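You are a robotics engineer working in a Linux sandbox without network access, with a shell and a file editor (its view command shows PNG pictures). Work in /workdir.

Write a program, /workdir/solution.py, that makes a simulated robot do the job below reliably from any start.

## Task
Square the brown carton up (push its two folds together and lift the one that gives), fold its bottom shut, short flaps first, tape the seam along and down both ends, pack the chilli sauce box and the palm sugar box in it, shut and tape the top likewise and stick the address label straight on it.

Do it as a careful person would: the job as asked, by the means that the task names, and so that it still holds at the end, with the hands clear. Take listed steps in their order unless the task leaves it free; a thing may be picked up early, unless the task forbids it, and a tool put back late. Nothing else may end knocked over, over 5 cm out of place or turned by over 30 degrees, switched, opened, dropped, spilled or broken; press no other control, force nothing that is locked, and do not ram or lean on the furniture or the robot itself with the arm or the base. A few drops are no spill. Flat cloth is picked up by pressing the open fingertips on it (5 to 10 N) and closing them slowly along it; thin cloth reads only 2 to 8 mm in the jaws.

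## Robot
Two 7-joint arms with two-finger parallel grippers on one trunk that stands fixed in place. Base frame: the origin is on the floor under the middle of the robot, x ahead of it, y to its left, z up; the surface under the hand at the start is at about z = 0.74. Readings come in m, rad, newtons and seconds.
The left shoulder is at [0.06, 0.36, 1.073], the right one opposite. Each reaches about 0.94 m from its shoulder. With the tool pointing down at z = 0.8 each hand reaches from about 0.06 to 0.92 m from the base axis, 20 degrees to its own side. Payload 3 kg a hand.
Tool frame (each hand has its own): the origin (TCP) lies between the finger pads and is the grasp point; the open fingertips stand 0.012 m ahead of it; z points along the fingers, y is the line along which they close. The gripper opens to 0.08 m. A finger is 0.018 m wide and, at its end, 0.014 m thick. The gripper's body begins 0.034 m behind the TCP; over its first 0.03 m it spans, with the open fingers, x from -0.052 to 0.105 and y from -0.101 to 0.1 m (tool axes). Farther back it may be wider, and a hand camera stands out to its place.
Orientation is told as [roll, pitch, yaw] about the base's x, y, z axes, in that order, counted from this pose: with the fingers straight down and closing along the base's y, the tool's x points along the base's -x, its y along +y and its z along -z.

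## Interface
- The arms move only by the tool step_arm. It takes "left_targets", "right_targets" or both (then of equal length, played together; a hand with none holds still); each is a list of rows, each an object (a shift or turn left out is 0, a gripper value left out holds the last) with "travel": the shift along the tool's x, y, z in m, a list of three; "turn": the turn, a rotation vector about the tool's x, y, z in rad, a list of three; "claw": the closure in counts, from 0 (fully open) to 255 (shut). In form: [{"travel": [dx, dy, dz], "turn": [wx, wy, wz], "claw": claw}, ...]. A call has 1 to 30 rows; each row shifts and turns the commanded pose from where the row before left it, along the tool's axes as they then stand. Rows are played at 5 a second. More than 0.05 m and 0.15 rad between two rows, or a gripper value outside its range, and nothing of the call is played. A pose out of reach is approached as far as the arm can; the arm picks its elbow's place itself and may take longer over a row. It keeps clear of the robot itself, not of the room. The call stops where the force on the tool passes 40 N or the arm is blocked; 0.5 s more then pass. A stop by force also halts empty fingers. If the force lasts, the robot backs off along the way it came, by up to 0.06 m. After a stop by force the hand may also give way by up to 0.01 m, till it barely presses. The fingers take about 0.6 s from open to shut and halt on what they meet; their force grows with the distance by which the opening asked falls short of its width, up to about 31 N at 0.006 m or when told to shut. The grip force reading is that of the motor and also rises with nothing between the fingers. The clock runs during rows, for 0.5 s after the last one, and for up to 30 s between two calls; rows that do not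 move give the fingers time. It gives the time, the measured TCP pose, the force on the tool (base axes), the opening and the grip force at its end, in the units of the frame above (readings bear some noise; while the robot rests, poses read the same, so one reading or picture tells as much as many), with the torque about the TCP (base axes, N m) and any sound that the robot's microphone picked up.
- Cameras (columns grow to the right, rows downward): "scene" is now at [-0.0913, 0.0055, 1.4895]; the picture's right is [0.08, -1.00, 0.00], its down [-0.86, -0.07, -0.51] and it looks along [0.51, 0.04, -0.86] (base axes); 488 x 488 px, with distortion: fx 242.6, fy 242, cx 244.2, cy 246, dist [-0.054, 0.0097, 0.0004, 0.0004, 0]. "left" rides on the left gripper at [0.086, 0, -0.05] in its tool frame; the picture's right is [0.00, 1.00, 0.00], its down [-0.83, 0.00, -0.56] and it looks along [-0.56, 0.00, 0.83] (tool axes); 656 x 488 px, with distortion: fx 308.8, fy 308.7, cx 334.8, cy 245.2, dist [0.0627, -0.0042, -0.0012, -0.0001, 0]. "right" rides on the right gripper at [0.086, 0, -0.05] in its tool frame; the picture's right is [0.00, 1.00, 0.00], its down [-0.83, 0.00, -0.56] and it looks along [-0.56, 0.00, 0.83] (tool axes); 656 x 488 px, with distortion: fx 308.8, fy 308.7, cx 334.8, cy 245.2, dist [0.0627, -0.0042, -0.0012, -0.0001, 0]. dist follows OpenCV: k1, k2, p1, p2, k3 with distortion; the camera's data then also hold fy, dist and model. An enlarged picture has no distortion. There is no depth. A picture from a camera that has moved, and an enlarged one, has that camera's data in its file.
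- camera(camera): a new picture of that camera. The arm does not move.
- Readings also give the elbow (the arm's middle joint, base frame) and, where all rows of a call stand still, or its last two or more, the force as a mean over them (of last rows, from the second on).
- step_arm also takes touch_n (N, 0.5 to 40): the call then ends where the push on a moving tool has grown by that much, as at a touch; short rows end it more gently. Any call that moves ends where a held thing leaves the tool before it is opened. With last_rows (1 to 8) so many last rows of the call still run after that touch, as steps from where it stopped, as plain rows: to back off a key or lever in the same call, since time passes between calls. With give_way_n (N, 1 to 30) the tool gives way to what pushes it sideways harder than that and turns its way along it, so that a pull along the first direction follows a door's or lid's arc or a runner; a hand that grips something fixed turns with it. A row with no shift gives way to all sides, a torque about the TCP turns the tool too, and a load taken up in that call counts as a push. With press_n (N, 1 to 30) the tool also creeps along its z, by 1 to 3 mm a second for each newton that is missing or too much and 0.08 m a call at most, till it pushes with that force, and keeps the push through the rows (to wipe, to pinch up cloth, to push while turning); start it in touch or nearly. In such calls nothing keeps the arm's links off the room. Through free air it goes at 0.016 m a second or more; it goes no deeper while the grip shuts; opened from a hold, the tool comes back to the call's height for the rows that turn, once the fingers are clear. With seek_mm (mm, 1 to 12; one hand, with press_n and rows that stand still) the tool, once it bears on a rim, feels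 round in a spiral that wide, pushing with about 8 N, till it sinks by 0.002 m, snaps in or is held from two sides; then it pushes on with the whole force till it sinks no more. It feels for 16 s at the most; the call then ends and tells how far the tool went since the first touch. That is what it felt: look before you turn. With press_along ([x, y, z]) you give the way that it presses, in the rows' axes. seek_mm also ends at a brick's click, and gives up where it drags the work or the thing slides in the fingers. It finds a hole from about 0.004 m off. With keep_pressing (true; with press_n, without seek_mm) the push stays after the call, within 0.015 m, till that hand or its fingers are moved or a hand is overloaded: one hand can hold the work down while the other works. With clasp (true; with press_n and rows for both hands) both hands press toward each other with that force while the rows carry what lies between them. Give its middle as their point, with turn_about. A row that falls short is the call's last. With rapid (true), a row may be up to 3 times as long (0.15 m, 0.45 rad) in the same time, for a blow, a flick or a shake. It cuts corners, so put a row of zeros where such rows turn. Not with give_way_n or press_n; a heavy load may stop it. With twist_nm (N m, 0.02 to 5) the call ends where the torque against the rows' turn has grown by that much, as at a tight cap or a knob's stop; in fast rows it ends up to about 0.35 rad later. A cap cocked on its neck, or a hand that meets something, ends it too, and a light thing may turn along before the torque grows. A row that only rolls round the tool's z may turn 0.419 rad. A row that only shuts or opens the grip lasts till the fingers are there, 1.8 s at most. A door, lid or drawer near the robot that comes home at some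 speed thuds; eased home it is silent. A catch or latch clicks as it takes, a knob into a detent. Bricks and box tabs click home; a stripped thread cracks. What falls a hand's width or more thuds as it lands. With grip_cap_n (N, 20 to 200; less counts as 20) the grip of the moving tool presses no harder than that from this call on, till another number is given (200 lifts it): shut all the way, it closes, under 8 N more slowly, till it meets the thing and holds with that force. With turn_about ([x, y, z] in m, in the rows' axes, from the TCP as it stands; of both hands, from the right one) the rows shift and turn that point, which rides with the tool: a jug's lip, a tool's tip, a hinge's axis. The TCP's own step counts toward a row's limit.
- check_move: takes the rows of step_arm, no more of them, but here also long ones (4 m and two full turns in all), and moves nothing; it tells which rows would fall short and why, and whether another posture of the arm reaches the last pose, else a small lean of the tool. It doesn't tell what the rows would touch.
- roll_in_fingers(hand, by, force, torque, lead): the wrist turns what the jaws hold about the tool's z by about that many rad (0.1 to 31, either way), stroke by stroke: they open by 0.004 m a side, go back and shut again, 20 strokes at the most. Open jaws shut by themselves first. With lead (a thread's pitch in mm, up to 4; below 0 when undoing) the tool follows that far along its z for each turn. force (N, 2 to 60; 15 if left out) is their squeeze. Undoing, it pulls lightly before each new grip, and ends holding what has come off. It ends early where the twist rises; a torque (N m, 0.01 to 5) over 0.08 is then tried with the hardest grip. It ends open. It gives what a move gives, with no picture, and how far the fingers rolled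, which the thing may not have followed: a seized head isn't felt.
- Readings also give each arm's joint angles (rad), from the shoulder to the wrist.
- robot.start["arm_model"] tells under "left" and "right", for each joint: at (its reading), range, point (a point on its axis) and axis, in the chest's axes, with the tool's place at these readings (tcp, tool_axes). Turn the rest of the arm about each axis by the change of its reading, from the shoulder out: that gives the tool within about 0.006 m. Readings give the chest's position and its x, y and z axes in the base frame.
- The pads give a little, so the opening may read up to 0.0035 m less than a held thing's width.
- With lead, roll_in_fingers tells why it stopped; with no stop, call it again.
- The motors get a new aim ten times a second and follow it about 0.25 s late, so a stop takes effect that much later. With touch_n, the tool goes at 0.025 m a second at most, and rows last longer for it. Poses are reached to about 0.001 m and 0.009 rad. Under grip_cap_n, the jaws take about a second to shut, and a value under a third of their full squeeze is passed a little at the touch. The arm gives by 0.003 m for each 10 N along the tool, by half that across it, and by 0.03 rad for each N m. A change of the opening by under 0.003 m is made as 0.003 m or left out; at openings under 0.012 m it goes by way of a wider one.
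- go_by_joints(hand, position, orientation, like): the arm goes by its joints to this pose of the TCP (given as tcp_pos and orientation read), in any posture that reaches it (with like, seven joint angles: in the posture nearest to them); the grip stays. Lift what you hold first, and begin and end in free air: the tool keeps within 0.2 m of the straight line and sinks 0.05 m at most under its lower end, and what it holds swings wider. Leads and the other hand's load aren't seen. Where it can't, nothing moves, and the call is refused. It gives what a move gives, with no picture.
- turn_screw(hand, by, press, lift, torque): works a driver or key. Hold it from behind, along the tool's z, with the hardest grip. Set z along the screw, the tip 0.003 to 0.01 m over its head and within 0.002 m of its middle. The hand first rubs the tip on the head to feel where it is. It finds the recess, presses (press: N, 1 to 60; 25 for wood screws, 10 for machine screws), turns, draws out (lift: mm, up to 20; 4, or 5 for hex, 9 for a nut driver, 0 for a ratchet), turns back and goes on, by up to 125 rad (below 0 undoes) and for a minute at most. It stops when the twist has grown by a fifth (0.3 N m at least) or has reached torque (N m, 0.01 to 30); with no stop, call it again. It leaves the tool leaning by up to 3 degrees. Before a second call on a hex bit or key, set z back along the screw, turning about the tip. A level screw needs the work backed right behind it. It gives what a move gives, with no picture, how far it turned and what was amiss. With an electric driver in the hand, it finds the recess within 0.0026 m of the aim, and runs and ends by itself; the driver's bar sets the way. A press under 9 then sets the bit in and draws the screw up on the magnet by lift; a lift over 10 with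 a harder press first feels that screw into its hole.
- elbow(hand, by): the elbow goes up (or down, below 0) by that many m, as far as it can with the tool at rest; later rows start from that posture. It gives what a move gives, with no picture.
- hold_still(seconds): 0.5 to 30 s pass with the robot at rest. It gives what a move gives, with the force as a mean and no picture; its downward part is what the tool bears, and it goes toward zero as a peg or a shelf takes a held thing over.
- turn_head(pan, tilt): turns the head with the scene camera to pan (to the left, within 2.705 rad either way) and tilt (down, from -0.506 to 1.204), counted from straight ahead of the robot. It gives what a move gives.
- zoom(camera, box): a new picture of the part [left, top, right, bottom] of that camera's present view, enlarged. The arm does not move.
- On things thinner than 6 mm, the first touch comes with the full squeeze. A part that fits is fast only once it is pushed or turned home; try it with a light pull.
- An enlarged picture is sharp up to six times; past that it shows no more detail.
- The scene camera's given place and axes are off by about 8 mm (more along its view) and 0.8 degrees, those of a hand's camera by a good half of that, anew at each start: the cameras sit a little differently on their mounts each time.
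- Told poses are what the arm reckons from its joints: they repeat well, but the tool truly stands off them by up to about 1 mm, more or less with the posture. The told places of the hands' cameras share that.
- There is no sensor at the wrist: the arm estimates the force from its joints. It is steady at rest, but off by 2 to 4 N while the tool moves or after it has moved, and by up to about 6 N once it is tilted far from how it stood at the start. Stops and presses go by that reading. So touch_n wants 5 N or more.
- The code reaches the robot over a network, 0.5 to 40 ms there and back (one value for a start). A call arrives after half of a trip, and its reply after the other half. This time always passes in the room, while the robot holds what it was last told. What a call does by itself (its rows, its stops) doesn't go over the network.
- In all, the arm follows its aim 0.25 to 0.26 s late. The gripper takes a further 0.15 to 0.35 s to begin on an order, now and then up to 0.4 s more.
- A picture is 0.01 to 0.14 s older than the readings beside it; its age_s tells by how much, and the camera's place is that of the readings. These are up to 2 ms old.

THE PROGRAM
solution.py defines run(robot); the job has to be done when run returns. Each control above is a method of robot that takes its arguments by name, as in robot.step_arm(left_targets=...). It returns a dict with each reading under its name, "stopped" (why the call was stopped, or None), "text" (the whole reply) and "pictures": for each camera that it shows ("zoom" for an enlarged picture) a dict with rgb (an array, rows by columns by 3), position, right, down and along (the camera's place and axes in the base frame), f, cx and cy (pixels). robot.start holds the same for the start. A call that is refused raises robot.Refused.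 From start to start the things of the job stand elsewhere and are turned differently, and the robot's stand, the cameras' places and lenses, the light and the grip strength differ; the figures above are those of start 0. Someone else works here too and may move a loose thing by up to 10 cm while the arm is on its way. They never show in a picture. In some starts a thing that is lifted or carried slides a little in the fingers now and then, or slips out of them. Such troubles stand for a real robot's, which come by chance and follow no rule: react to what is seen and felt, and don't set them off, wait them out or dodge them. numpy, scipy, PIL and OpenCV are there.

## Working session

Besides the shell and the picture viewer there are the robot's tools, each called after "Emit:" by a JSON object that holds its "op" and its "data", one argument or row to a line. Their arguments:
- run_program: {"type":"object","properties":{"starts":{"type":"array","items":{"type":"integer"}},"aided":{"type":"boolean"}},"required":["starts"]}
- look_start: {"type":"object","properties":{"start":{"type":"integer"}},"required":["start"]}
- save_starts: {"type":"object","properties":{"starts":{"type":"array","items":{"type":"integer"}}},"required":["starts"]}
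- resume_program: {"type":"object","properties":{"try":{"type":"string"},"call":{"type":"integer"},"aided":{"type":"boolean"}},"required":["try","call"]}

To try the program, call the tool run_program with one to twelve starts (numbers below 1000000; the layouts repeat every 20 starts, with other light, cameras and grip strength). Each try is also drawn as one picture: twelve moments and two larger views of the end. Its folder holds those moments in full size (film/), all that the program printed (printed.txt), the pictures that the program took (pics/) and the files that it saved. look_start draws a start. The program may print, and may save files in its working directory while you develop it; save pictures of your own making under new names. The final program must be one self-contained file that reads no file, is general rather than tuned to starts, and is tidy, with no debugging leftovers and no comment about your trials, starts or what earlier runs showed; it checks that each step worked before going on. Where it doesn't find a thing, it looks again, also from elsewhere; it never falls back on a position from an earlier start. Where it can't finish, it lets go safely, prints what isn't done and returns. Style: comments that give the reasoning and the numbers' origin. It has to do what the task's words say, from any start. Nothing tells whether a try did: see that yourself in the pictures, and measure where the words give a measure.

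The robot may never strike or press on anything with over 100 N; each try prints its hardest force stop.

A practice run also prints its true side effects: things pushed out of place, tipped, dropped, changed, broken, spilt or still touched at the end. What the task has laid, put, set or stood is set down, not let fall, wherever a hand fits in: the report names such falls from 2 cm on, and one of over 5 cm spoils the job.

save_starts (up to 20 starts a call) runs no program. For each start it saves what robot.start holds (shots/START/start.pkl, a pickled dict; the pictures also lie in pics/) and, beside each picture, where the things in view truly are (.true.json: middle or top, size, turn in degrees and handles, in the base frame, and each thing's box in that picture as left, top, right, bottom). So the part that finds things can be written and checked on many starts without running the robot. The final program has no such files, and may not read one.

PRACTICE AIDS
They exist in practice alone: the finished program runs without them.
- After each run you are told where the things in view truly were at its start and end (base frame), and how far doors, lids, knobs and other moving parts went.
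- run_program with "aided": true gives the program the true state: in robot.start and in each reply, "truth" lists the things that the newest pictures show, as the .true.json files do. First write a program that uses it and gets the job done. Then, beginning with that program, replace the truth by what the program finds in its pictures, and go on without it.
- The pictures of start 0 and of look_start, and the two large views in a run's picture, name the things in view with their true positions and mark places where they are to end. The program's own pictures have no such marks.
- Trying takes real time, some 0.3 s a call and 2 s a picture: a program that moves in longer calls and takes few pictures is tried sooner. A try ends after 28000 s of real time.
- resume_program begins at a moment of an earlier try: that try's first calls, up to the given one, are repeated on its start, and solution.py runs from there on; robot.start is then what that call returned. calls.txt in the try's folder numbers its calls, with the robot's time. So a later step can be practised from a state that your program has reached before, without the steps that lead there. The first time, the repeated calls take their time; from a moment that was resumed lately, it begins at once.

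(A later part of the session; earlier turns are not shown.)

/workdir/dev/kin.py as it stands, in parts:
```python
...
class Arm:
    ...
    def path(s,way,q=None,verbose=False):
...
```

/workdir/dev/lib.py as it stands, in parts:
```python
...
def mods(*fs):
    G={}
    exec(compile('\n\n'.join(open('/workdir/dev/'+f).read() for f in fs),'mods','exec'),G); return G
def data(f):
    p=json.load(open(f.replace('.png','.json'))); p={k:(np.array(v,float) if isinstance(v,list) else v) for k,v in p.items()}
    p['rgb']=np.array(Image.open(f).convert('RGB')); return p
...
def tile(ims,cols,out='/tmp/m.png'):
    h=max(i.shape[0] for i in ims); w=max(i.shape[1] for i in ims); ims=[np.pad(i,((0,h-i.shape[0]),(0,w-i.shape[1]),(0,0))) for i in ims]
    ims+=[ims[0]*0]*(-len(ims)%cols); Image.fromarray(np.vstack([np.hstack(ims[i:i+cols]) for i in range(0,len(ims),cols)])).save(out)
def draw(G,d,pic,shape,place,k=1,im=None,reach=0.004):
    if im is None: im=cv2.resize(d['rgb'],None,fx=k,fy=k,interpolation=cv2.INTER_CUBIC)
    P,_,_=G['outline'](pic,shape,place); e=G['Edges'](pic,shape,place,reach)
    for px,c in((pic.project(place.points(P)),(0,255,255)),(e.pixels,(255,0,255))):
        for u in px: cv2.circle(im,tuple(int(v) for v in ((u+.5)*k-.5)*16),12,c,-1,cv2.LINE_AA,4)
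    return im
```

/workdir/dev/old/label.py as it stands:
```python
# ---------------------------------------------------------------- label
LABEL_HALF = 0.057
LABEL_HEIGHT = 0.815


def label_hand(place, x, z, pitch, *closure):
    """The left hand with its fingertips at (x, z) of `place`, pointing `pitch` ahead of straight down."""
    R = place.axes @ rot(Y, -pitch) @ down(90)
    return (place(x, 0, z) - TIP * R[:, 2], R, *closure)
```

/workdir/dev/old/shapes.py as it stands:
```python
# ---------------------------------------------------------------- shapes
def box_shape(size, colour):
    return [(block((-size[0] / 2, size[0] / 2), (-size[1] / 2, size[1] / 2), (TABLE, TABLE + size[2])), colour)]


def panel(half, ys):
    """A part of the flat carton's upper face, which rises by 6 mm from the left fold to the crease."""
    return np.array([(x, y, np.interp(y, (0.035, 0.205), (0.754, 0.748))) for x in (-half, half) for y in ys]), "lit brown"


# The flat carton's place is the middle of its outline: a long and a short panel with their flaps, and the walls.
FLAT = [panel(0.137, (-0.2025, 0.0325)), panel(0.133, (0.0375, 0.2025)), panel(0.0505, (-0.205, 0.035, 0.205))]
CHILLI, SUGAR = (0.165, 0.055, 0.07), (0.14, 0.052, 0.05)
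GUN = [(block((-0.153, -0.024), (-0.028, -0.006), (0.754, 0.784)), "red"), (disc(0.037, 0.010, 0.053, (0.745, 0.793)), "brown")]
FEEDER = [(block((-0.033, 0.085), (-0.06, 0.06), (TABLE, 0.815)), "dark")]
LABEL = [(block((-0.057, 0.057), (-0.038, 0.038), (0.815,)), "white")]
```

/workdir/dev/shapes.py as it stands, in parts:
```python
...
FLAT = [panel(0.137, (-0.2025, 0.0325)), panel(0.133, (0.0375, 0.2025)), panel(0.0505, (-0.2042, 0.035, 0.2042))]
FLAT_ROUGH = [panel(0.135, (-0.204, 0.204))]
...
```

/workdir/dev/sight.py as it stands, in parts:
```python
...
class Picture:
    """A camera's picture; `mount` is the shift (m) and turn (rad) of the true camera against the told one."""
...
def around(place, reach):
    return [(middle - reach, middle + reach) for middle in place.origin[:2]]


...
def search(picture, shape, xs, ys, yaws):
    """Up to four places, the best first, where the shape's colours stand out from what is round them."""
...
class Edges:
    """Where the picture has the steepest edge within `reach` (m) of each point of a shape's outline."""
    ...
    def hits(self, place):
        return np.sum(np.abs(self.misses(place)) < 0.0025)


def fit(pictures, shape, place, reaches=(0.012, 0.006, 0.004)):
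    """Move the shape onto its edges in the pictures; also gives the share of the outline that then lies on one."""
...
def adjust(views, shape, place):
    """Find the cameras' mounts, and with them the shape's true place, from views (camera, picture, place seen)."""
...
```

```bash
cd /workdir/dev; cat carton.py flaps.py
```

```text
# ---------------------------------------------------------------- carton
# In the carton's place, y runs along the seam to the left and x away from the robot.
HALF_LONG, HALF_WIDE = 0.122, 0.087  # to the middle of the board, which is 4 mm thick
BOARD = 0.002                        # half that thickness
WALL, FLAP = 0.101, 0.086
RIM_BOTTOM_UP = TABLE + FLAP + WALL  # height of the long flaps' creases; the short flaps' lie a board lower
RIM_UPRIGHT = TABLE + BOARD + WALL
# Postures for level hands at the carton's ends that keep the elbows up and leave the wrists room to roll.
LEVEL_POSTURE = {"left": (-0.4, 0.85, 0.95, 2.4, 2.0, 0.95, -1.7), "right": (-0.5, 0.8, 0.2, 1.85, 1.0, 1.8, -1.1)}


class Sleeve(Place):
    """The carton's place, with its short walls `skew` degrees out of square: against x, or as it lies against z."""
    SLACK = np.array([0.001, 0.001, 0.3, 0.1])

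    def __init__(self, place, skew=0.0, lying=False):
        super().__init__(*place.origin[:2], place.yaw)
        self.skew, self.lying = skew, lying

    def points(self, local):
        lever = local[..., 2:] - TABLE if self.lying else local[..., :1]
        return super().points(local - lever * sin(self.skew) * Y)

    def changed(self, x, y, yaw, skew=0.0):
        return Sleeve(super().changed(x, y, yaw), self.skew + skew, self.lying)


def walls(low, high):
    """The corners of the walls' outer faces; the creases lie on the inner ones, so each edge has a notch."""
    return np.vstack([block((-HALF_WIDE - BOARD, HALF_WIDE + BOARD), (-0.119, 0.119), (low, high)),
                      block((-0.084, 0.084), (-HALF_LONG - BOARD, HALF_LONG + BOARD), (low + 2 * BOARD, high - 2 * BOARD))])


def foot(rim):
    return TABLE + 2 * BOARD * (rim == RIM_UPRIGHT)


def flap_tips(rim, angles):
    return np.array([(side * (HALF_WIDE + FLAP * sin(angle)), y, rim + FLAP * cos(angle))
                     for side, angle in zip((-1, 1), angles) for y in (-0.1175, 0.1175)])


def shut_shape(rim):
    lids = block((-0.085, 0.085), (-0.1175, 0.1175), (TABLE, rim + BOARD))
    return [(np.vstack([walls(foot(rim), rim - BOARD), lids]), "brown")]


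def open_shape(rim, angles=(0, 0)):
    """The walls up to the rim, and the flaps, of which the near and the far one lean out by these angles."""
    flaps = np.vstack([walls(rim - 2 * BOARD, rim + FLAP)[8:], walls(rim - 2 * BOARD, rim)[:8], flap_tips(rim, angles)])
    return [(walls(foot(rim), rim), "brown"), (flaps, None)]


# Let go after squaring, the sleeve springs back by 15 to 20 degrees; the clasp for turning it then sets it square.
LYING = [(np.vstack([block((-0.137, 0.137), (-0.1175, 0.1175), (TABLE, TABLE + 0.171)),
                     block((-0.133, 0.133), (-0.124, 0.124), (TABLE + 0.006, TABLE + 0.165))]), "brown")]


def slide_flat(arms, start, end):
    """Press on the flat carton with both hands and slide it; they lean so that a far one can be reached."""
    def hands(place, height):
        return place.way([(np.array([-0.045, 0.105, height]), leaning(unit(Y - X), 20), SHUT),
                          (np.array([0, -0.085, height + 0.0025]), leaning(-Y, 20), SHUT)])

    pressing = 0.761  # the leaning fingertips then lie 3 mm under the upper face, which is higher on the right: 8 N each
    for height, step in ((0.92, 0.045), (pressing + 0.015, 0.045), (pressing, 0.004)):
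        arms.move(*hands(start, height), step=step)
    arms.move(*map(list, zip(*[hands(start.toward(end, share), pressing) for share in np.linspace(0, 1, 7)[1:]])), step=0.015)
    arms.move(*hands(end, 0.92))


def fold_hands(hinge, short_up, long_up, squeeze, leans, overlap):
    """Both hands at the two folds of the sleeve, whose lower walls rise from the crease at `hinge`.

    Each fold bears on the inner side of a pair of fingers, `overlap` above their tips.
    """
    long_out, short_out = rot(X, long_up) @ -Z, rot(X, -short_up) @ -Z
    crease = (TABLE + 2 * BOARD * cos(min(short_up, long_up))) * Z
    folds = (crease + 0.24 * rot(X, long_up) @ Y, crease - 0.17 * rot(X, -short_up) @ Y)
    across = unit(folds[0] - folds[1])
    poses = []
    for side, fold, lean in zip((1, -1), folds, leans):
        R = leaning(side * Y, lean)
        # The creases lie on the board's inner face; the finger meets the outer edge of one of the two walls.
        edge = fold + 2 * BOARD * max(side * long_out, -side * short_out, key=lambda out: out @ R[:, 0])
        p = edge - side * across * squeeze / 2 - R @ (-0.009, 0, TIP - overlap)
        p[2] = max(p[2], TABLE + 0.0025 + TIP * cos(lean) + 0.009 * abs(sin(lean)))
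        poses += hinge.way([(p, R, claw(0.06))])
    return poses


# Rise of the short and the long wall (deg), squeeze (m), the hands' leans (deg) and overlap (m).
# Once the left fold is up, the two folds are kept level, so that the push runs square to the fingers.
# The creases spring back, so they are bent on to 132 degrees (they lock at 135) before the long wall is
# laid down.  The left hand leans just enough to clear the wall above it.
SQUARING = (
    (0, 5, 0.014, (-5, -3), 0.007), (0, 15, 0.012, (0, -3), 0.007), (0, 30, 0.010, (0, -3), 0.007),
    (12, 32, 0.008, (3, 0), 0.008), (25, 33, 0.006, (5, 3), 0.010), (36, 33, 0.004, (7, 5), 0.011),
    (44, 34, 0.004, (9, 5), 0.011), (54, 37, 0.004, (13, 5), 0.011), (64, 40, 0.004, (19, 5), 0.011),
    (75, 43, 0.004, (28, 5), 0.011), (86, 46, 0.003, (38, 5), 0.011), (86, 28, 0.002, (38, 5), 0.009),
    (87, 14, 0.001, (34, 5), 0.007), (88, 5, 0, (30, 5), 0.005))


def squeeze(arms, place):
    """How hard (N) the two hands push toward each other along the place's y."""
    return (arms.force("left") - arms.force("right")) @ place.axes @ Y / 2


def take_folds(arms, hinge):
    """Bring the hands down beside the flat carton and against its two folds; tells whether they found both."""
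    wide = fold_hands(hinge, 0, 0, -0.016, (-5, -3), 0.008)
    for height in (0.92, 0.772):
        arms.move(*[(at_height(p, height), R, c) for p, R, c in wide])
    if arms.move(*wide, step=0.004, touch_n=12):
        return False
    with suppress(Blocked):
        arms.move(*fold_hands(hinge, 0, 0, 0.014, (-5, -3), 0.008), step=0.003)
        if squeeze(arms, hinge) > 5:
            return True
    arms.move(*[raised(pose, 0.003) for pose in wide], step=0.01)
    return False


def open_sleeve(arms, hinge):
    """Push the folds together and lift the left one; ends with the sleeve lying on its long wall."""
    for shape in SQUARING:
        try:
            arms.move(*fold_hands(hinge, *shape), step=0.006)  # slowly, since the creases resist a quick bend
        except Blocked:  # stiff creases let the sleeve rise flat and then snap open, and that jolt stops the arms
            arms.move(*fold_hands(hinge, *shape), step=0.003)
    along = hinge.axes @ Y
    arms.move([arms.shifted("left", 0.02 * along), arms.shifted("left", 0.03 * along + 0.08 * Z)],
              [arms.shifted("right", -0.03 * along), arms.shifted("right", -0.08 * along)], step=0.02)


def clasp_hands(place, point, roll, lean, gap):
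    """Both hands with their spread fingertips on the end walls at `point` = (x, z).

    At roll 0 the cameras point down, at 90 toward the robot, at 180 up; `lean` swings the wrists
    toward the cameras' side, about the line through the fingertips.
    """
    poses = []
    for side in (1, -1):
        R = rot(Y, roll) @ leaning(side * Y, 90 + lean)
        reach = TIP * cos(lean) + 0.009 * abs(sin(lean))
        tip = np.array([point[0], side * (HALF_LONG + BOARD + gap + reach - TIP * cos(lean)), point[1]])
        poses += place.way([(tip - TIP * R[:, 2], R, claw(0.045))])
    return poses


def level_hands(arms, carton):
    for hand, pose in zip(HANDS, clasp_hands(carton, (0, 1.05), 90, 0, 0.08)):
        arms.swing(hand, pose, LEVEL_POSTURE[hand])


def tip_over(arms, start, end, outline, point, lean=0):
    """Clasp the carton by its end walls at `point`, turn its near side up and set it down at `end`.

    `outline` is (half depth, height) of the carton as it stands; the wrists end `lean` degrees over level.
    """
    corners = np.array([(x - point[0], 0, z - point[1]) for x in (-outline[0], outline[0])
                        for z in (TABLE, TABLE + outline[1])])
    # 4 mm too close make 10 N.  A leaning sleeve takes twice that to come square, and only once it is off the table.
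    for gap, lift, step in ((0.05, 0.05, 0.045), (0.03, 0, 0.02), (0.006, 0, 0.008), (-0.001, 0, 0.0015), (-0.004, 0.012, 0.0012)):
        arms.move(*clasp_hands(start, (point[0], point[1] + lift), 90, 0, gap), step=step)
    if squeeze(arms, start) < 4:
        raise Trouble("the carton is not between the hands")
    last_x = -(rot(Y, 90) @ corners.mean(0))[0]
    way = []
    for share in np.linspace(0, 1, 13):
        height = TABLE - min((corners @ rot(Y, 90 * share).T)[:, 2])
        x = point[0] + share * (last_x - point[0])
        way.append(clasp_hands(start.toward(end, share), (x, height + 0.015), 90 + 90 * share, share * lean, -0.004))
    arms.move(*map(list, zip(*way)), step=0.015)
    arms.move(*clasp_hands(end, (last_x, height - 0.001), 180, lean, -0.004), step=0.003)
    if squeeze(arms, end) < 4:
        raise Slipped("the carton slipped from between the hands")
    arms.move(*clasp_hands(end, (last_x, height), 180, lean, 0.03), step=0.005)


def stand_bottom_up(arms, carton, work):
    """Stand the lying sleeve on its far flaps; held high up, so that the hands' bodies clear the table."""
    carton = carton.moved(0, -0.1 * sin(carton.skew))  # where it will be once the hands have pushed it square
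    level_hands(arms, carton)
    tip_over(arms, carton, work, (WALL / 2 + FLAP, 2 * (HALF_WIDE + BOARD)), (0, 0.875))


def stand_upright(arms, carton, work):
    """Two quarter turns, each with the fingers on the end walls themselves, clear of the loose flaps."""
    depth, height = HALF_WIDE + BOARD, RIM_BOTTOM_UP + 2 * BOARD - TABLE
    level_hands(arms, carton)
    tip_over(arms, carton, work, (depth, height), (-0.05, 0.877))
    arms.move(*clasp_hands(work, (0.0155, 0.87), 135, 0, 0.05))
    tip_over(arms, work, work, (height / 2, 2 * depth), (0.0155, 0.87), lean=20)


def side_hands(place, half, top, gap):
    """Both hands pointing down, their open fingers flat on the two walls that lie `half` from the middle."""
    return place.way([(np.array([0, side * (half + gap), top - 0.025]) - R @ (-0.009, 0, TIP), R, OPEN)
                      for side in (1, -1) for R in [leaning(side * Y, 15)]])


def swivel(arms, start, end, half, top):
    """Take the shut carton between both hands and slide it from `start` to `end`."""
    now = np.degrees(np.arctan2(*(arms.aim["left"][0] - arms.aim["right"][0])[:2]))
    if abs(now + start.yaw) > 35:
        over = [side_hands(start.turned(-share * (now + start.yaw)), 0.15, top + 0.1, 0) for share in (2 / 3, 1 / 3)]
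        arms.move(*map(list, zip(*over)))
    arms.move(*[[raised(pose, 0.1, OPEN), pose] for pose in side_hands(start, half, top, 0.015)])
    arms.move(*side_hands(start, half, top, -0.002), step=0.004)
    way = [side_hands(start.toward(end, share), half, top, -0.002) for share in np.linspace(0, 1, 10)[1:]]
    arms.move(*map(list, zip(*way)), step=0.02)
    clear = side_hands(end, half, top, 0.015)
    arms.move(*clear, step=0.005)
    arms.move(*[raised(pose, 0.1) for pose in clear])


def turn_round(arms, carton, work, top):
    """Swap the carton's ends in three turns, as the arms would cross beyond about 60 degrees."""
    swivel(arms, carton, work.turned(45), HALF_LONG + BOARD, top)
    swivel(arms, work.turned(-45), work.turned(45), HALF_WIDE + BOARD, top)
    swivel(arms, work.turned(-45), work, HALF_LONG + BOARD, top)
# ---------------------------------------------------------------- flaps
# For folding, the left elbow goes in and the right one out, which keeps the two wrists apart over the carton.
FOLD_POSTURE = {"left": (-0.9, -0.8, 1.7, 2.4, 2.0, 0.9, -1.8), "right": (-0.7, 0.9, 1.3, 2.1, -1.1, 1.1, -2.2)}


def on_flap(crease, inward, angle, reach, R, span=(-0.014, 0.014), face=1):
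    """The pose in which a fingertip bears on a flap that stands `angle` inward of upright.

    The tip lies `reach` from the crease, on the flap's outer face (1) or its inner one (-1);
    `span` is where the tip is along the tool's y (shut fingers, if left out).
    """
    corners = np.array([(x, y, TIP) for x in (-0.009, 0.009) for y in span]) @ R.T
    along = cos(angle) * Z + sin(angle) * inward
    normal = face * (sin(angle) * Z - cos(angle) * inward)
    sideways = np.cross(along, normal)
    tip = corners.mean(0)
    return (crease + (reach - tip @ along) * along - (tip @ sideways) * sideways
            + (BOARD - (corners @ normal).min()) * normal, R)


def spread(arms, carton, rim, both):
    """Bend the far long flap outward, and with `both` the near one too; they spring back halfway.

    The empty carton weighs 1 N, so the pushes must cancel, or else the left hand holds the near flap.
    The hands lean apart diagonally, which keeps the left wrist from the right forearm.
    """
    near, far = [[(*on_flap(np.array([side * HALF_WIDE, 0, rim]), -side * X, angle, reach, R, face=-1), SHUT)
                  for angle, reach in ((16, 0.072), (0, 0.07), (-20, 0.068), (-40, 0.066), (-65, 0.064), (-90, 0.062))]
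                 for side, R in ((-1, leaning(rot(Z, -60) @ -X, 28)), (1, leaning(rot(Z, -45) @ X, 20)))]
    if not both:
        near = [(np.array([-HALF_WIDE, 0.085, rim + FLAP - 0.011]), leaning(Y, 30), claw(0.04))] * len(far)
    ways = carton.way(near), carton.way(far)
    arms.move(*[[raised(way[0], 0.07, way[0][2]), way[0]] for way in ways])
    if not both:
        arms.grip("left", SHUT)
    arms.move(*[[pose[:2] for pose in way[1:]] for way in ways], step=0.01)
    arms.move(*[[way[-2][:2], way[-3][:2]] for way in ways], step=0.025)
    if not both:
        arms.grip("left", claw(0.04))
    arms.move(*[raised(way[-3], 0.08) for way in ways], step=0.025)


def shut_flaps(arms, carton, rim, both):
    """Fold the short flaps, then the near and the far long one; ends with the left hand holding these two."""
    # The short flaps go in together, so that the pushes cancel.  The right hand's open fingers end on both;
    # it stands 35 mm beyond the seam with its camera over the spread flap, to leave room for the near flap.
    low = rim - 2 * BOARD
    left = [on_flap(np.array([0.012, HALF_LONG, low]), -Y, angle, reach, leaning(Y, 60))
            for angle, reach in ((-14, 0.062), (0, 0.055), (15, 0.043), (35, 0.033), (55, 0.028), (75, 0.028), (88, 0.028), (90, 0.028), (90, 0.028))]
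    right = [on_flap(np.array([0.035, -HALF_LONG, low]), Y, angle, reach, down(180), span=(0.040, 0.054))
             for angle, reach in ((-14, 0.074), (0, 0.072), (18, 0.071), (33, 0.07), (44, 0.07), (52, 0.07), (60, 0.07), (75, 0.072), (90, 0.075))]
    for hand, way, y in zip(HANDS, (left, right), (0.26, -0.28)):
        arms.swing(hand, (carton(0, y, 1.1), carton.axes @ way[0][1]), FOLD_POSTURE[hand])
    arms.move(carton.way([raised(left[0], 0.06, SHUT), left[0]]), carton.way([raised(right[0], 0.06, OPEN), right[0]]))
    arms.move(carton.way(left[1:4]), carton.way(right[1:4]), step=0.008)
    arms.move(carton.way(left[4:]), carton.way(right[4:]), step=0.008)

    # The near flap: the fingertip slides toward the crease as it pushes, which holds the carton down.
    near = [on_flap(np.array([-HALF_WIDE, y, rim]), X, angle, reach, leaning(rot(Z, swing) @ -X, 45))
            for angle, reach, y, swing in ((-62, 0.074, 0.07, -65), (-45, 0.073, 0.07, -65), (-22, 0.072, 0.07, -65), (0, 0.07, 0.07, -65),
                                           (20, 0.063, 0.07, -65), (42, 0.056, 0.07, -65), (65, 0.052, 0.07, -55), (90, 0.05, 0.07, -45))]
    near = near if both else near[2:]
    R = near[0][1]
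    clear = arms.shifted("left", carton.axes @ (0, 0.06, 0.04))
    arms.go("left", [clear] + carton.way([(np.array([-0.19, 0.16, rim + 0.1]), R), (near[0][0] + (-0.025, 0.015, 0.02), R), near[0]]))
    arms.go("left", carton.way(near[1:-2]), step=0.008)
    # Half shut, it already keeps the short flaps down, so the right hand can leave.
    arms.go("right", [arms.shifted("right", 0.09 * Z), *carton.way([(np.array([0.1, -0.08, rim + 0.12]), leaning(-Y, 13), claw(0.06))])])
    arms.go("left", carton.way(near[-2:]), step=0.008)

    # The far flap is drawn in by the farther of two open fingers; the nearer one then lands on the near flap.
    R = leaning(-Y, 13)
    far = [on_flap(np.array([HALF_WIDE, -0.075, rim]), -X, angle, reach, R, span=(-0.044, -0.030))
           for angle, reach in ((-30, 0.076), (-15, 0.076), (0, 0.075), (20, 0.07), (45, 0.06), (70, 0.053), (90, 0.05))]
    behind = (np.array([HALF_WIDE + FLAP + 0.005, -0.075, rim + 0.04]) - R @ (0, -0.030, TIP), R)
    arms.go("right", carton.way([raised(behind, 0.06), behind]))
    arms.go("right", carton.way(far[:3]), step=0.008)
    arms.go("right", carton.way(far[3:]), step=0.008)

    arms.shift("left", carton.axes @ (-0.02, 0.02, 0.04))
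    arms.withdraw("left")  # which unwinds its wrist
    hold_seam(arms, carton, rim, 0.002)
    arms.shift("right", carton.axes @ (0, -0.03, 0.08))


def hold_seam(arms, carton, rim, depth):
    """Press on both long flaps near the left end, a finger on each; each mm of `depth` makes about 3 N."""
    pose = on_flap(np.array([0, 0.095, rim]), -X, 90, 0, leaning(Y, 20))
    arms.go("left", carton.way([raised(pose, 0.04, claw(0.06)), raised(pose, 0.008)]))
    free = arms.force("left")[2]
    arms.go("left", carton.way([raised(pose, -depth)]), step=0.003)
    if not 2 < arms.force("left")[2] - free < 25:
        raise Trouble("the flaps do not lie level under the left hand")
```

```bash
cd /workdir/dev; cat gun.py boxes.py label.py
```

```text
# ---------------------------------------------------------------- tape gun
# The gun's own axes: u from the handle to the roller, v across (it tapes toward -v), w up as it lies.
HANDLE_WIDTH = 0.022
ROLLER = np.array([0.1415, -0.0495, 0.0])
GUN_TOE = np.array([0.1535, -0.0495, -0.029])
GUN_POSTURE = (0.3, 0.7, -0.8, 2.3, 2.2, 0.9, 0.8)  # elbow inward: the wrist then has the range for the gun's half turn


class Grip:
    """How the right hand holds the handle: the TCP's u, and the fingers' slant from -w toward u.

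    The camera is on the w side.  Beyond about 45 degrees the handle's end would meet the palm.
    """
    SLACK = np.array([0.001, 0.3])

    def __init__(self, along=-0.095, slant=43, pose=None):
        self.along, self.slant, self.pose = along, slant, pose
        self.tcp, self.axes = np.array([along, -0.017, 0.005]), rot(Y, -slant) @ down(180)

    def hand(self, point, where, axes):
        """The hand's pose that has the gun's `point` at `where`, with the gun's axes as given."""
        return where + axes @ (self.tcp - point), axes @ self.axes

    def points(self, local):
        return self.pose[0] + (local - GUN_MID * Z - self.tcp) @ self.axes @ self.pose[1].T

    def changed(self, along, slant):
        return Grip(self.along + along, self.slant + slant, self.pose)


def see_grip(arms, eyes):
    """The gun may have slid in the fingers; the hand's camera sees that by the roll's edge and width."""
    if arms.width("right") < HANDLE_WIDTH / 2:
        raise Slipped("the gun slipped")
    picture = eyes.look("right")
    grip, share = max((fit([picture], GUN, Grip(along, slant, arms.pose("right")), (0.015, 0.01, 0.005, 0.003))
                       for along in (-0.095, -0.12) for slant in range(29, 60, 7)), key=lambda result: result[1])
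    # Once the roll has slid out of the picture, the fingers are near the handle's end.
    return grip if share > 0.5 and grip.along > -0.125 and abs(grip.slant - 43) < 20 else Grip(-0.145)


def raising_way(gun, heading, grip):
    """From the gun lying at `gun` to upright, its toe on the table for as long as it would droop."""
    toe = gun(*GUN_TOE[:2], TABLE + 0.0005)
    pivot = within("right", toe, 0.645)  # should it slip and topple, it then stays within reach
    way = []
    for pitch, swing, slide, lift in (
            (0, 0, 0, 0), (10, 0, 0.3, 0), (18, 0.03, 0.7, 0), (26, 0.08, 1, 0), (33, 0.15, 1, 0), (40, 0.23, 1, 0), (48, 0.31, 1, 0), (55, 0.4, 1, 0),
            (62, 0.48, 1, 0), (69, 0.56, 1, 0.001), (76, 0.68, 1, 0.008), (83, 0.82, 1, 0.02), (90, 1, 1, 0.04)):
        axes = rot(Z, gun.yaw + swing * (heading + 180 - gun.yaw)) @ rot(Y, pitch)
        way.append(grip.hand(GUN_TOE, toe + slide * (pivot - toe) + lift * Z, axes))
    return way


def grip_gun(arms, eyes, gun):
    def hand(place):
        return Grip().hand(np.zeros(3), place(0, 0, GUN_MID), place.axes)

    def look(place):
        arms.swing("right", raised(hand(place), 0.25), GUN_POSTURE)
        arms.go("right", raised(hand(place), 0.14, claw(0.06)))
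        return eyes.look("right")

    for _ in range(3):
        pose = hand(eyes.approach("right", gun, look))
        arms.go("right", raised(pose, 0.035))
        if not arms.go("right", pose, step=0.005, touch_n=12) and abs(arms.grip("right", SHUT) - HANDLE_WIDTH) < 0.003:
            return
        arms.grip("right", OPEN)
        arms.withdraw("right")
        eyes.find(gun, ["right"])
    raise Trouble("the gun's handle does not come between the fingers")


def put_gun(arms, home, heading, grip):
    arms.go("right", raising_way(home, heading, grip)[::-1], step=0.03)


WRIST_RANGE = (-100, 175)  # the headings that the right hand reaches as it points down


def reaching(p, yaw):
    """The right hand pointing down at p; beyond 0.75 m it leans, which brings its wrist nearer to the shoulder."""
    out = at_height(p, 0) - SHOULDER["right"]
    return p, rot(np.cross(out, Z), np.clip(200 * (np.linalg.norm(out) - 0.75), 0, 20)) @ down(yaw)


def move_gun(arms, place, goal, spot, width):
    """Take the gun from above at `spot` and carry it just over the table; tells whether the wrist allowed all of the turn."""
    heading = wrap(place.yaw - 80) + 80
    yaw = heading if heading < WRIST_RANGE[1] else heading - 180
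    pose = reaching(place(spot), yaw)
    arms.go("right", [(arms.aim["right"][0], down(yaw), claw(min(width + 0.03, 0.08))),
                      (at_height(within("right", pose[0], 0.8), 0.93), pose[1]), raised(pose, 0.045)])
    if arms.go("right", pose, step=0.005, touch_n=12) or abs(arms.grip("right", SHUT) - width) > 0.007:
        raise Slipped("the gun does not come between the fingers")
    turn = max(goal.yaw - heading, WRIST_RANGE[0] - yaw)
    before = goal.origin - 0.05 * X * (abs(turn) > 30)  # so that it swings clear of the leaflet
    way = [(place.origin, 0), *((before, turn * share) for share in np.linspace(0, 1, 5)), (goal.origin, turn)]
    way = [reaching(Place(*p[:2], heading + turned)(spot), yaw + turned) for p, turned in way]
    arms.go("right", [raised(pose, 0.012) for pose in way], step=0.03)
    arms.go("right", way[-1], step=0.004)
    return yaw == heading


def tilt_gun(arms, place, edge, angles, lift=0.0):
    """Tilt the held gun about its edge at y = `edge` of `place`, rising by `lift` on the way, and let it go."""
    (p, R), pivot = arms.aim["right"], place(0, edge, TABLE)
    arms.go("right", [(pivot + tilt @ (p - pivot) + lift * angle / angles[-1] * Z, tilt @ R)
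                      for angle in angles for tilt in [rot(place.axes @ X, angle)]], step=0.01)
    arms.grip("right", OPEN)
    arms.shift("right", -0.06 * arms.aim["right"][1][:, 2], step=0.008)


def right_gun(arms, eyes, gun, home):
    """Do the next thing that it takes to get the fallen gun home and face up."""
    place = eyes.approach("right", gun, lambda place: eyes.look_down("right", place.origin, 0, 1.03))
    if gun.shape is GUN:
        move_gun(arms, place, home, (-0.055, -0.017, GUN_MID + 0.005), HANDLE_WIDTH)
    elif gun.shape is GUN_OVER:
        # Tilted over the roll's rim, it comes to stand on the roll; the lift keeps the level hand's body off the table.
        goal = Place(*home.origin[:2], -45)
        if move_gun(arms, place, goal, (-0.06, 0.017, GUN_MID), HANDLE_WIDTH):
            tilt_gun(arms, goal, -0.063, np.arange(10, 81, 10), 0.022)
    else:
        # Held by its roll's top and tilted well past its balance, it sinks onto its plate.
        side = -1 if gun.shape is GUN_ON_ROLLER else 1
        goal = home.moved(0, 0.075 * side)
        if move_gun(arms, place, goal, (0.03, -0.002 * side, 0.833), 0.053):
            tilt_gun(arms, goal, -0.027 * side, side * np.arange(10, 51, 10))


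def lay_strip(arms, carton, rim, grip, until):
    """Roll the tape up the right end wall, over the edge and along the seam to y = `until`."""
    def roll(*points, step):
        """Each point: the roller's axis along the seam and over the top, and the handle's lean ahead of upright."""
        arms.go("right", carton.way([
            grip.hand(ROLLER, np.array([0, y, rim + 2 * BOARD + z]),
                      np.column_stack([(0, -sin(lean), -cos(lean)), (0, -cos(lean), sin(lean)), -X]))
            for y, z, lean in points]), step=step)

    # The roller (radius 12 mm) comes up to the wall in small steps, till the tape is heard to take: the carton is too
    # light for a harder push.  At -62 degrees the roller is what touches first.
    wall = -(HALF_LONG + BOARD + 0.012)
    landing = -0.112  # the tape pulls the roller back by up to 8 mm, and it would catch on the flaps' edge
    try:
        roll((wall - 0.03, -0.04, -30), (wall - 0.015, -0.04, -62), step=0.03)
        for y in np.arange(wall - 0.006, wall + 0.012, 0.0015):
            roll((y, -0.04, -62), step=0.0015)
            if arms.heard("rip"):
                break
        roll((y + 0.001, -0.039, -62), (y + 0.001, 0, -62), step=0.004)
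        roll((y, 0.014, -55), (y + 0.008, 0.02, -25), (landing, 0.018, 5), step=0.015)
        for z in (0.009, 0.007, 0.005):
            roll((landing, 0.018, 5), (landing, z, 5), step=0.003)
            roll((-0.06, z, 5), step=0.01)
            if arms.heard("rip"):
                break
            roll((-0.06, 0.018, 5), step=0.01)
        else:
            until = -0.06
        if until > -0.06:  # the tape now holds the flaps, so the left hand can make way
            arms.go("left", [arms.shifted("left", carton.axes @ (0, 0.02, 0.05)), (carton(0, 0.42, rim + 0.125), carton.axes @ leaning(Y, 20))])
            roll((until, z, 5), step=0.012)
        roll((until, 0.03, 0), (-0.2, 0.04, -10), step=0.025)
    except Blocked:
        arms.shift("right", carton.axes @ (0, -0.02, 0.03), step=0.01)
        roll((-0.2, 0.04, -10), step=0.025)


def tape_lies(arms, eyes, carton, rim, until):
    """Whether the tape, a deeper orange than the board, runs from down the right end along the seam to `until`."""
    arms.go("right", carton.way([(np.array([0, -0.21, rim + 0.12]), leaning(-Y, 11), OPEN)]))
    picture = eyes.look("right")
    arms.withdraw("right")
    line = [(-HALF_LONG - BOARD, rim - z) for z in (0.028, 0.02, 0.012)] + [(y, rim + BOARD) for y in np.arange(-0.11, until, 0.01)]
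    across = np.array([[(x, y, z) for x in (-0.045, -0.011, 0.011, 0.045)] for y, z in line])
    depth = picture.read(picture.chroma.sum(2), picture.project(carton.points(across)))
    return np.all(np.abs(depth @ (-0.5, 0.5, 0.5, -0.5)) > 0.12)
# ---------------------------------------------------------------- boxes
class Box(Thing):
    def __init__(self, name, size, colour):
        super().__init__(name, [box_shape(size, colour)], range(-90, 90, 5))
        self.size, self.colour, self.beside = size, colour, []

    def best_fit(self, picture, shape, place):
        """What lies against the things beside it in the picture, or is hidden by them, does not count."""
        hiding = [(place.local(thing.place.points(thing.shape[0][0])), None) for thing in self.beside if thing.place]
        return shape, *fit([picture], shape + hiding, place)


def grip_box(arms, eyes, box, depth):
    """Take the box across its width with the left hand, the TCP `depth` under its top."""
    def over(place, height):
        # Of the two headings, the one that leaves the wrist room to turn toward the carton.
        return place(0, 0, TABLE + box.size[2] + height), down(wrap(place.yaw + 30, 180) - 30)

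    def look(place):
        arms.go("left", [raised(over(place, 0), 0.18, OPEN), over(place, 0.08)])
        return eyes.look("left")

    for _ in range(3):
        place = eyes.approach("left", box, look)
        arms.go("left", over(place, 0.025))
        if (not arms.go("left", over(place, -depth), step=0.005, touch_n=12)
                and abs(arms.grip("left", SHUT) - box.size[1]) < 0.004):
            return
        arms.grip("left", OPEN)
        arms.withdraw("left")
        eyes.find(box, ["left"])
    raise Trouble(f"the {box.name} does not come between the fingers")


def check_held(arms, box):
    if arms.width("left") < box.size[1] / 2:
        raise Slipped(f"the {box.name} slipped")


def park_box(arms, eyes, box, spot):
    grip_box(arms, eyes, box, 0.012)
    p, R = arms.aim["left"]
    q, S = spot(0, 0, p[2]), down(wrap(spot.yaw + 30, 180) - 30)
    arms.go("left", [(p + 0.09 * Z, R), (q + 0.09 * Z, S), (q + 0.015 * Z, S)], step=0.03)  # just over the feeder's top
    check_held(arms, box)
    arms.go("left", (q - 0.002 * Z, S), step=0.002, touch_n=6)
    arms.grip("left", claw(box.size[1] + 0.016))


def pack_box(arms, eyes, box, carton, side, roll, height):
    """Set the box along the far (`side` 1) or the near wall (-1), with the TCP going down to `height`.

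    The hand's body is wider than the carton, so the box is held by its very top, and the hand is
    rolled by `roll` degrees to lift that side of its body over the spread flap.
    """
    grip_box(arms, eyes, box, 0.004)
    p, R = arms.aim["left"]
    level, rolled = carton.axes @ down(-90), carton.axes @ rot(Y, -side * roll) @ down(-90)
    q = carton(side * 0.028, -0.02, height)
    arms.go("left", [(at_height(p, 1.02), R), (carton(0, -0.02, 1.02), level), (carton(0.01 * side, -0.02, 0.92), level),
                     (at_height(q, 0.88), rolled), (q + 0.025 * Z, rolled)], step=0.03)
    check_held(arms, box)
    arms.go("left", (q, rolled), step=0.003, touch_n=6)
    arms.grip("left", claw(box.size[1] + 0.008))
    arms.shift("left", carton.axes @ (-0.005 * side, 0, 0.03), step=0.006)
    arms.go("left", (carton(0, -0.02, 0.92), level))


def packed(arms, eyes, box, carton):
    """Whether the box's colour fills a good part of the size of its top inside the carton, seen from the left hand."""
    p, R = arms.aim["left"]
    arms.go("left", [(at_height(p, 1.02), R), (carton(0, -0.02, 1.02), carton.axes @ down(-90), OPEN)])
    picture = eyes.look("left")
    inside = carton.points(grid(np.arange(-0.08, 0.08, CELL), np.arange(-0.115, 0.115, CELL), TABLE + 0.006 + box.size[2]))
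    return picture.read(picture.shows(box.colour), picture.project(inside)).sum() * CELL ** 2 > 0.3 * box.size[0] * box.size[1]
# ---------------------------------------------------------------- label
# The label lies on the feeder at z = 0.815 and stands 24 mm out over its front.
LABEL_POSTURE = (-0.3, 0.9, 1.2, 2.0, -1.4, 0.7, 0.2)


def label_hand(place, x, z, pitch, *closure):
    """The left hand with its fingertips at (x, z) of `place`, pointing `pitch` ahead of straight down."""
    R = place.axes @ rot(Y, -pitch) @ down(-90)
    return (place(x, 0, z) - TIP * R[:, 2], R, *closure)


def take_label(arms, eyes, label):
    """Pinch the free end, and peel the rest off by drawing it up and over."""
    place = eyes.approach("left", label, lambda place: eyes.look_down("left", place.origin, place.yaw, 0.98))
    arms.swing("left", label_hand(place, -0.12, 0.93, 45), LABEL_POSTURE)
    arms.go("left", label_hand(place, -0.075, 0.83, 45, claw(0.036)), step=0.02)
    arms.go("left", [label_hand(place, x, z, 45) for x, z in ((-0.06, 0.815), (-0.039, 0.815), (-0.034, 0.827))], step=0.005)
    with suppress(Blocked):  # the stiff end may jerk the hand into line with it
        arms.grip("left", SHUT)
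    arms.grip("left", SHUT)
    arms.go("left", [label_hand(place, *point) for point in
                     ((-0.033, 0.835, 35), (-0.01, 0.865, 20), (0.03, 0.905, 10), (0.03, 0.975, 10))], step=0.01)


def lay_label(arms, spot, top):
    """Set the hanging end on the carton and draw the hand back and down, so that the label rolls out over `spot`."""
    arms.go("left", [label_hand(spot, -0.05, 1.0, 20), label_hand(spot, 0.002, top + 0.09, 35)], step=0.02)
    arms.go("left", [label_hand(spot, x, top + z, 35) for x, z in
                     ((0.002, 0.076), (-0.012, 0.06), (-0.024, 0.04), (-0.0305, 0.018))], step=0.004)
    arms.grip("left", claw(0.014))
    arms.go("left", [label_hand(spot, -0.05, top + 0.025, 35), label_hand(spot, -0.08, top + 0.04, 35)], step=0.005)


def press_label(arms, spot, top):
    """Dab it down from end to end with two spread fingertips, 2.5 mm deep for about 8 N."""
    R = spot.axes @ down()
    for x in (0.045, 0.022, 0, -0.022, -0.045):
        pose = (spot(x, 0, top + TIP), R)
        arms.go("left", [raised(pose, 0.02, claw(0.03)), raised(pose, 0.005)], step=0.02)
        arms.go("left", [raised(pose, -0.0025)] * 3 + [raised(pose, 0.005)], step=0.003)


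def label_slant(eyes, spot, top):
    """How many degrees the label on the carton lies askew; None if it is not there."""
    shape = [(corners + (top - FEEDER_TOP) * Z, colour) for corners, colour in LABEL]
    picture = eyes.close_up(shape, spot, 0.06)
    guesses = [spot.changed(x, y, yaw) for x in (0, -0.02, 0.02) for y in (0, -0.02, 0.02) for yaw in (0, -10, 10)]
    place, share = max((fit([picture], shape, guess) for guess in guesses), key=lambda result: result[1])
    return abs(place.yaw - spot.yaw) if share > 0.6 else None
```

```bash
cd /workdir; ls runs/098_start302/pics | head -60; cat runs/098_start302/printed.txt; cat dev/mont.py; cat dev/lib.py; cat dev/tapeset.py
```

```text
000_left.json
000_left.png
000_right.json
000_right.png
000_scene.json
000_scene.png
004_scene.json
004_scene.png
005_scene.json
005_scene.png
006_zoom.json
006_zoom.png
007_zoom.json
007_zoom.png
009_left.json
009_left.png
012_left.json
012_left.png
017_right.json
017_right.png
019_right.json
019_right.png
022_scene.json
022_scene.png
023_zoom.json
023_zoom.png
024_zoom.json
024_zoom.png
026_left.json
026_left.png
029_left.json
029_left.png
034_right.json
034_right.png
036_right.json
036_right.png
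039_scene.json
039_scene.png
040_zoom.json
040_zoom.png
041_scene.json
041_scene.png
042_zoom.json
042_zoom.png
043_zoom.json
043_zoom.png
045_left.json
045_left.png
048_left.json
048_left.png
053_right.json
053_right.png
055_right.json
055_right.png
058_scene.json
058_scene.png
059_zoom.json
059_zoom.png
TROUBLE call 52 the cameras do not agree on where the carton lies [('prepare', 1365), ('w', 1578), ('calibrate', 669)]
import sys
from PIL import Image, ImageDraw
def mont(files,out='/tmp/m.png',cols=3,w=520):
    ims=[Image.open(f).convert('RGB') for f in files]
    ims=[i.resize((w,int(i.height*w/i.width)),Image.LANCZOS) for i in ims]
    h=max(i.height for i in ims); rows=(len(ims)+cols-1)//cols
    W=Image.new('RGB',(w*min(cols,len(ims)),h*rows))
    for k,i in enumerate(ims):
        ImageDraw.Draw(i).text((3,3),files[k].split('/')[-1],fill=(255,0,255))
        W.paste(i,((k%cols)*w,(k//cols)*h))
    W.save(out)
if __name__=='__main__':
    mont(sys.argv[3:],cols=int(sys.argv[1]),w=int(sys.argv[2]))
import json,glob,pickle,sys,time
import numpy as np, cv2
from PIL import Image
def mods(*fs):
    G={}
    exec(compile('\n\n'.join(open('/workdir/dev/'+f).read() for f in fs),'mods','exec'),G); return G
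def data(f):
    p=json.load(open(f.replace('.png','.json'))); p={k:(np.array(v,float) if isinstance(v,list) else v) for k,v in p.items()}
    p['rgb']=np.array(Image.open(f).convert('RGB')); return p
def things(pat): return {t['name']:t for f in sorted(glob.glob(pat))[::-1] for t in json.load(open(f))['things']}
def tile(ims,cols,out='/tmp/m.png'):
    h=max(i.shape[0] for i in ims); w=max(i.shape[1] for i in ims); ims=[np.pad(i,((0,h-i.shape[0]),(0,w-i.shape[1]),(0,0))) for i in ims]
    ims+=[ims[0]*0]*(-len(ims)%cols); Image.fromarray(np.vstack([np.hstack(ims[i:i+cols]) for i in range(0,len(ims),cols)])).save(out)
def draw(G,d,pic,shape,place,k=1,im=None,reach=0.004):
    if im is None: im=cv2.resize(d['rgb'],None,fx=k,fy=k,interpolation=cv2.INTER_CUBIC)
    P,_,_=G['outline'](pic,shape,place); e=G['Edges'](pic,shape,place,reach)
    for px,c in((pic.project(place.points(P)),(0,255,255)),(e.pixels,(255,0,255))):
        for u in px: cv2.circle(im,tuple(int(v) for v in ((u+.5)*k-.5)*16),12,c,-1,cv2.LINE_AA,4)
    return im
from lib import *
import re
G=mods('core.py','sight.py','shapes.py','plan.py','eyes.py','carton.py'); globals().update({k:v for k,v in G.items() if not k.startswith('__')})
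np.set_printoptions(precision=2,suppress=True,linewidth=200)
ims=[]
for run in sys.argv[1:]:
  for d in sorted(glob.glob('/workdir/runs/'+run+'*')):
    if not glob.glob(d+'/state1.pkl'): continue
    S=pickle.load(open(d+'/state1.pkl','rb')); pics=sorted(glob.glob(d+'/pics/*_right.png'))[1:]; k=0; C=None; rim=RIM_BOTTOM_UP
    for l in open(d+'/trace.txt'):
        m=re.match(r'# locate .*\((.*), (.*), (.*) deg\).*skew (\S+)',l)
        if m: v=list(map(float,m.groups())); C=Sleeve(Place(*v[:3]),v[3])
        if l.startswith('# STEP 5'): rim=RIM_UPRIGHT
        if re.match(r'\d+ camera.* right',l):
            f=pics[k]; k+=1
            if 'tape_lies' in l:
                D=data(f); P=Picture(D,S['mounts']['right'])
                def prof(line):
                    a=np.array([[(x,y,z) for x in(-0.045,-0.011,0.011,0.045)] for y,z in line]); return P.read(P.chroma.sum(2),P.project(C.points(a)))@(-.5,.5,.5,-.5)
                w=prof([(-0.124,rim-z) for z in np.arange(0.004,0.08,0.004)]); t=prof([(y,rim+BOARD) for y in np.arange(-0.115,0.12,0.01)])
                s=lambda w:''.join('#' if abs(x)>.2 else '+' if abs(x)>.12 else '.' for x in w)
                print(d[-8:],f[-13:-10],'top' if rim<.9 else 'bot',s(w),4*np.argmin(np.abs(w[1:])>.12)+4,s(t)); ims.append(cv2.resize(D['rgb'][100:,150:520],None,fx=.7,fy=.7))
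tile(ims,6)
```

```bash
cd /workdir/dev; python3 tapeset.py 098_start303; cp /tmp/m.png /tmp/tape.png; cat > /tmp/c302.py <<'E'
import sys; sys.path.insert(0,'/workdir/dev')
from lib import *
G=mods('core.py','sight.py','shapes.py','plan.py','eyes.py','carton.py'); globals().update({k:v for k,v in G.items() if not k.startswith('__')})
d='/workdir/runs/098_start302/pics/'
views=[];Ds=[]; M={c:np.zeros(6) for c in('scene','left','right')}
D=data(d+'005_scene.png'); P=Picture(D,M['scene']); place=search(P,FLAT_ROUGH,(0.3,0.9),(-0.8,0.5),range(-90,90,4))[0]
place=fit([Picture(data(d+'006_zoom.png'),M['scene'])],FLAT,place)[0]
for c,f in(('scene','007_zoom'),('left','009_left'),('left','012_left'),('right','017_right'),('right','019_right')):
    D=data(d+f+'.png'); P=Picture(D,M[c]); seen=search(P,FLAT_ROUGH,*around(place,0.05),place.yaw+np.arange(-3,4,3)); r=fit([P],FLAT,(seen+[place])[0]); print(f,r); views.append((c,P,r[0])); Ds.append(D)
pl,sh=adjust(views,FLAT,place); print(pl,sh,M)
ims=[]
for (c,P,_),D in zip(views,Ds):
    e=Edges(P,FLAT,pl,0.004); print(c,e.hits(pl),e.count); ims.append(draw(G,D,P,FLAT,pl))
print(fit([Picture(data(d+'023_zoom.png'),M['scene'])],FLAT,pl))
tile(ims,3)
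E
python3 /tmp/c302.py
```

```text
start303 211 bot ##############..... 56 ########################
start303 281 bot #############+..... 56 ########################
start303 417 top ........########### 4 ########################
start303 469 top ........########### 4 ########################
start303 509 top ################### 4 ########################
start303 586 top .........+######### 4 ########################
start303 625 top ################### 4 ########################
007_zoom ((0.5206, -0.1835, 0.3 deg), np.float64(0.21364985163204747))
009_left ((0.5742, -0.1917, 1.6 deg), np.float64(0.7619047619047619))
012_left ((0.5478, -0.1957, 1.5 deg), np.float64(0.2112676056338028))
017_right ((0.5880, -0.1928, 1.1 deg), np.float64(0.7151335311572701))
019_right ((0.5292, -0.1980, -2.0 deg), np.float64(0.1986062717770035))
(0.5831, -0.1957, 9.2 deg) 0.2522255192878338 {'scene': array([-0.00125315, -0.04224523,  0.05402998,  0.00038924, -0.0108959 ,
       -0.14523709]), 'left': array([-0.02831896,  0.00569582,  0.00723535,  0.00142339,  0.08142669,
       -0.10850049]), 'right': array([-0.02932993, -0.00086097, -0.00540847,  0.00135458,  0.08184906,
       -0.10804336])}
scene 85 337
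left 331 336
left 100 284
right 335 336
right 104 328
((0.5879, -0.1955, 9.0 deg), np.float64(0.27299703264094954))
```

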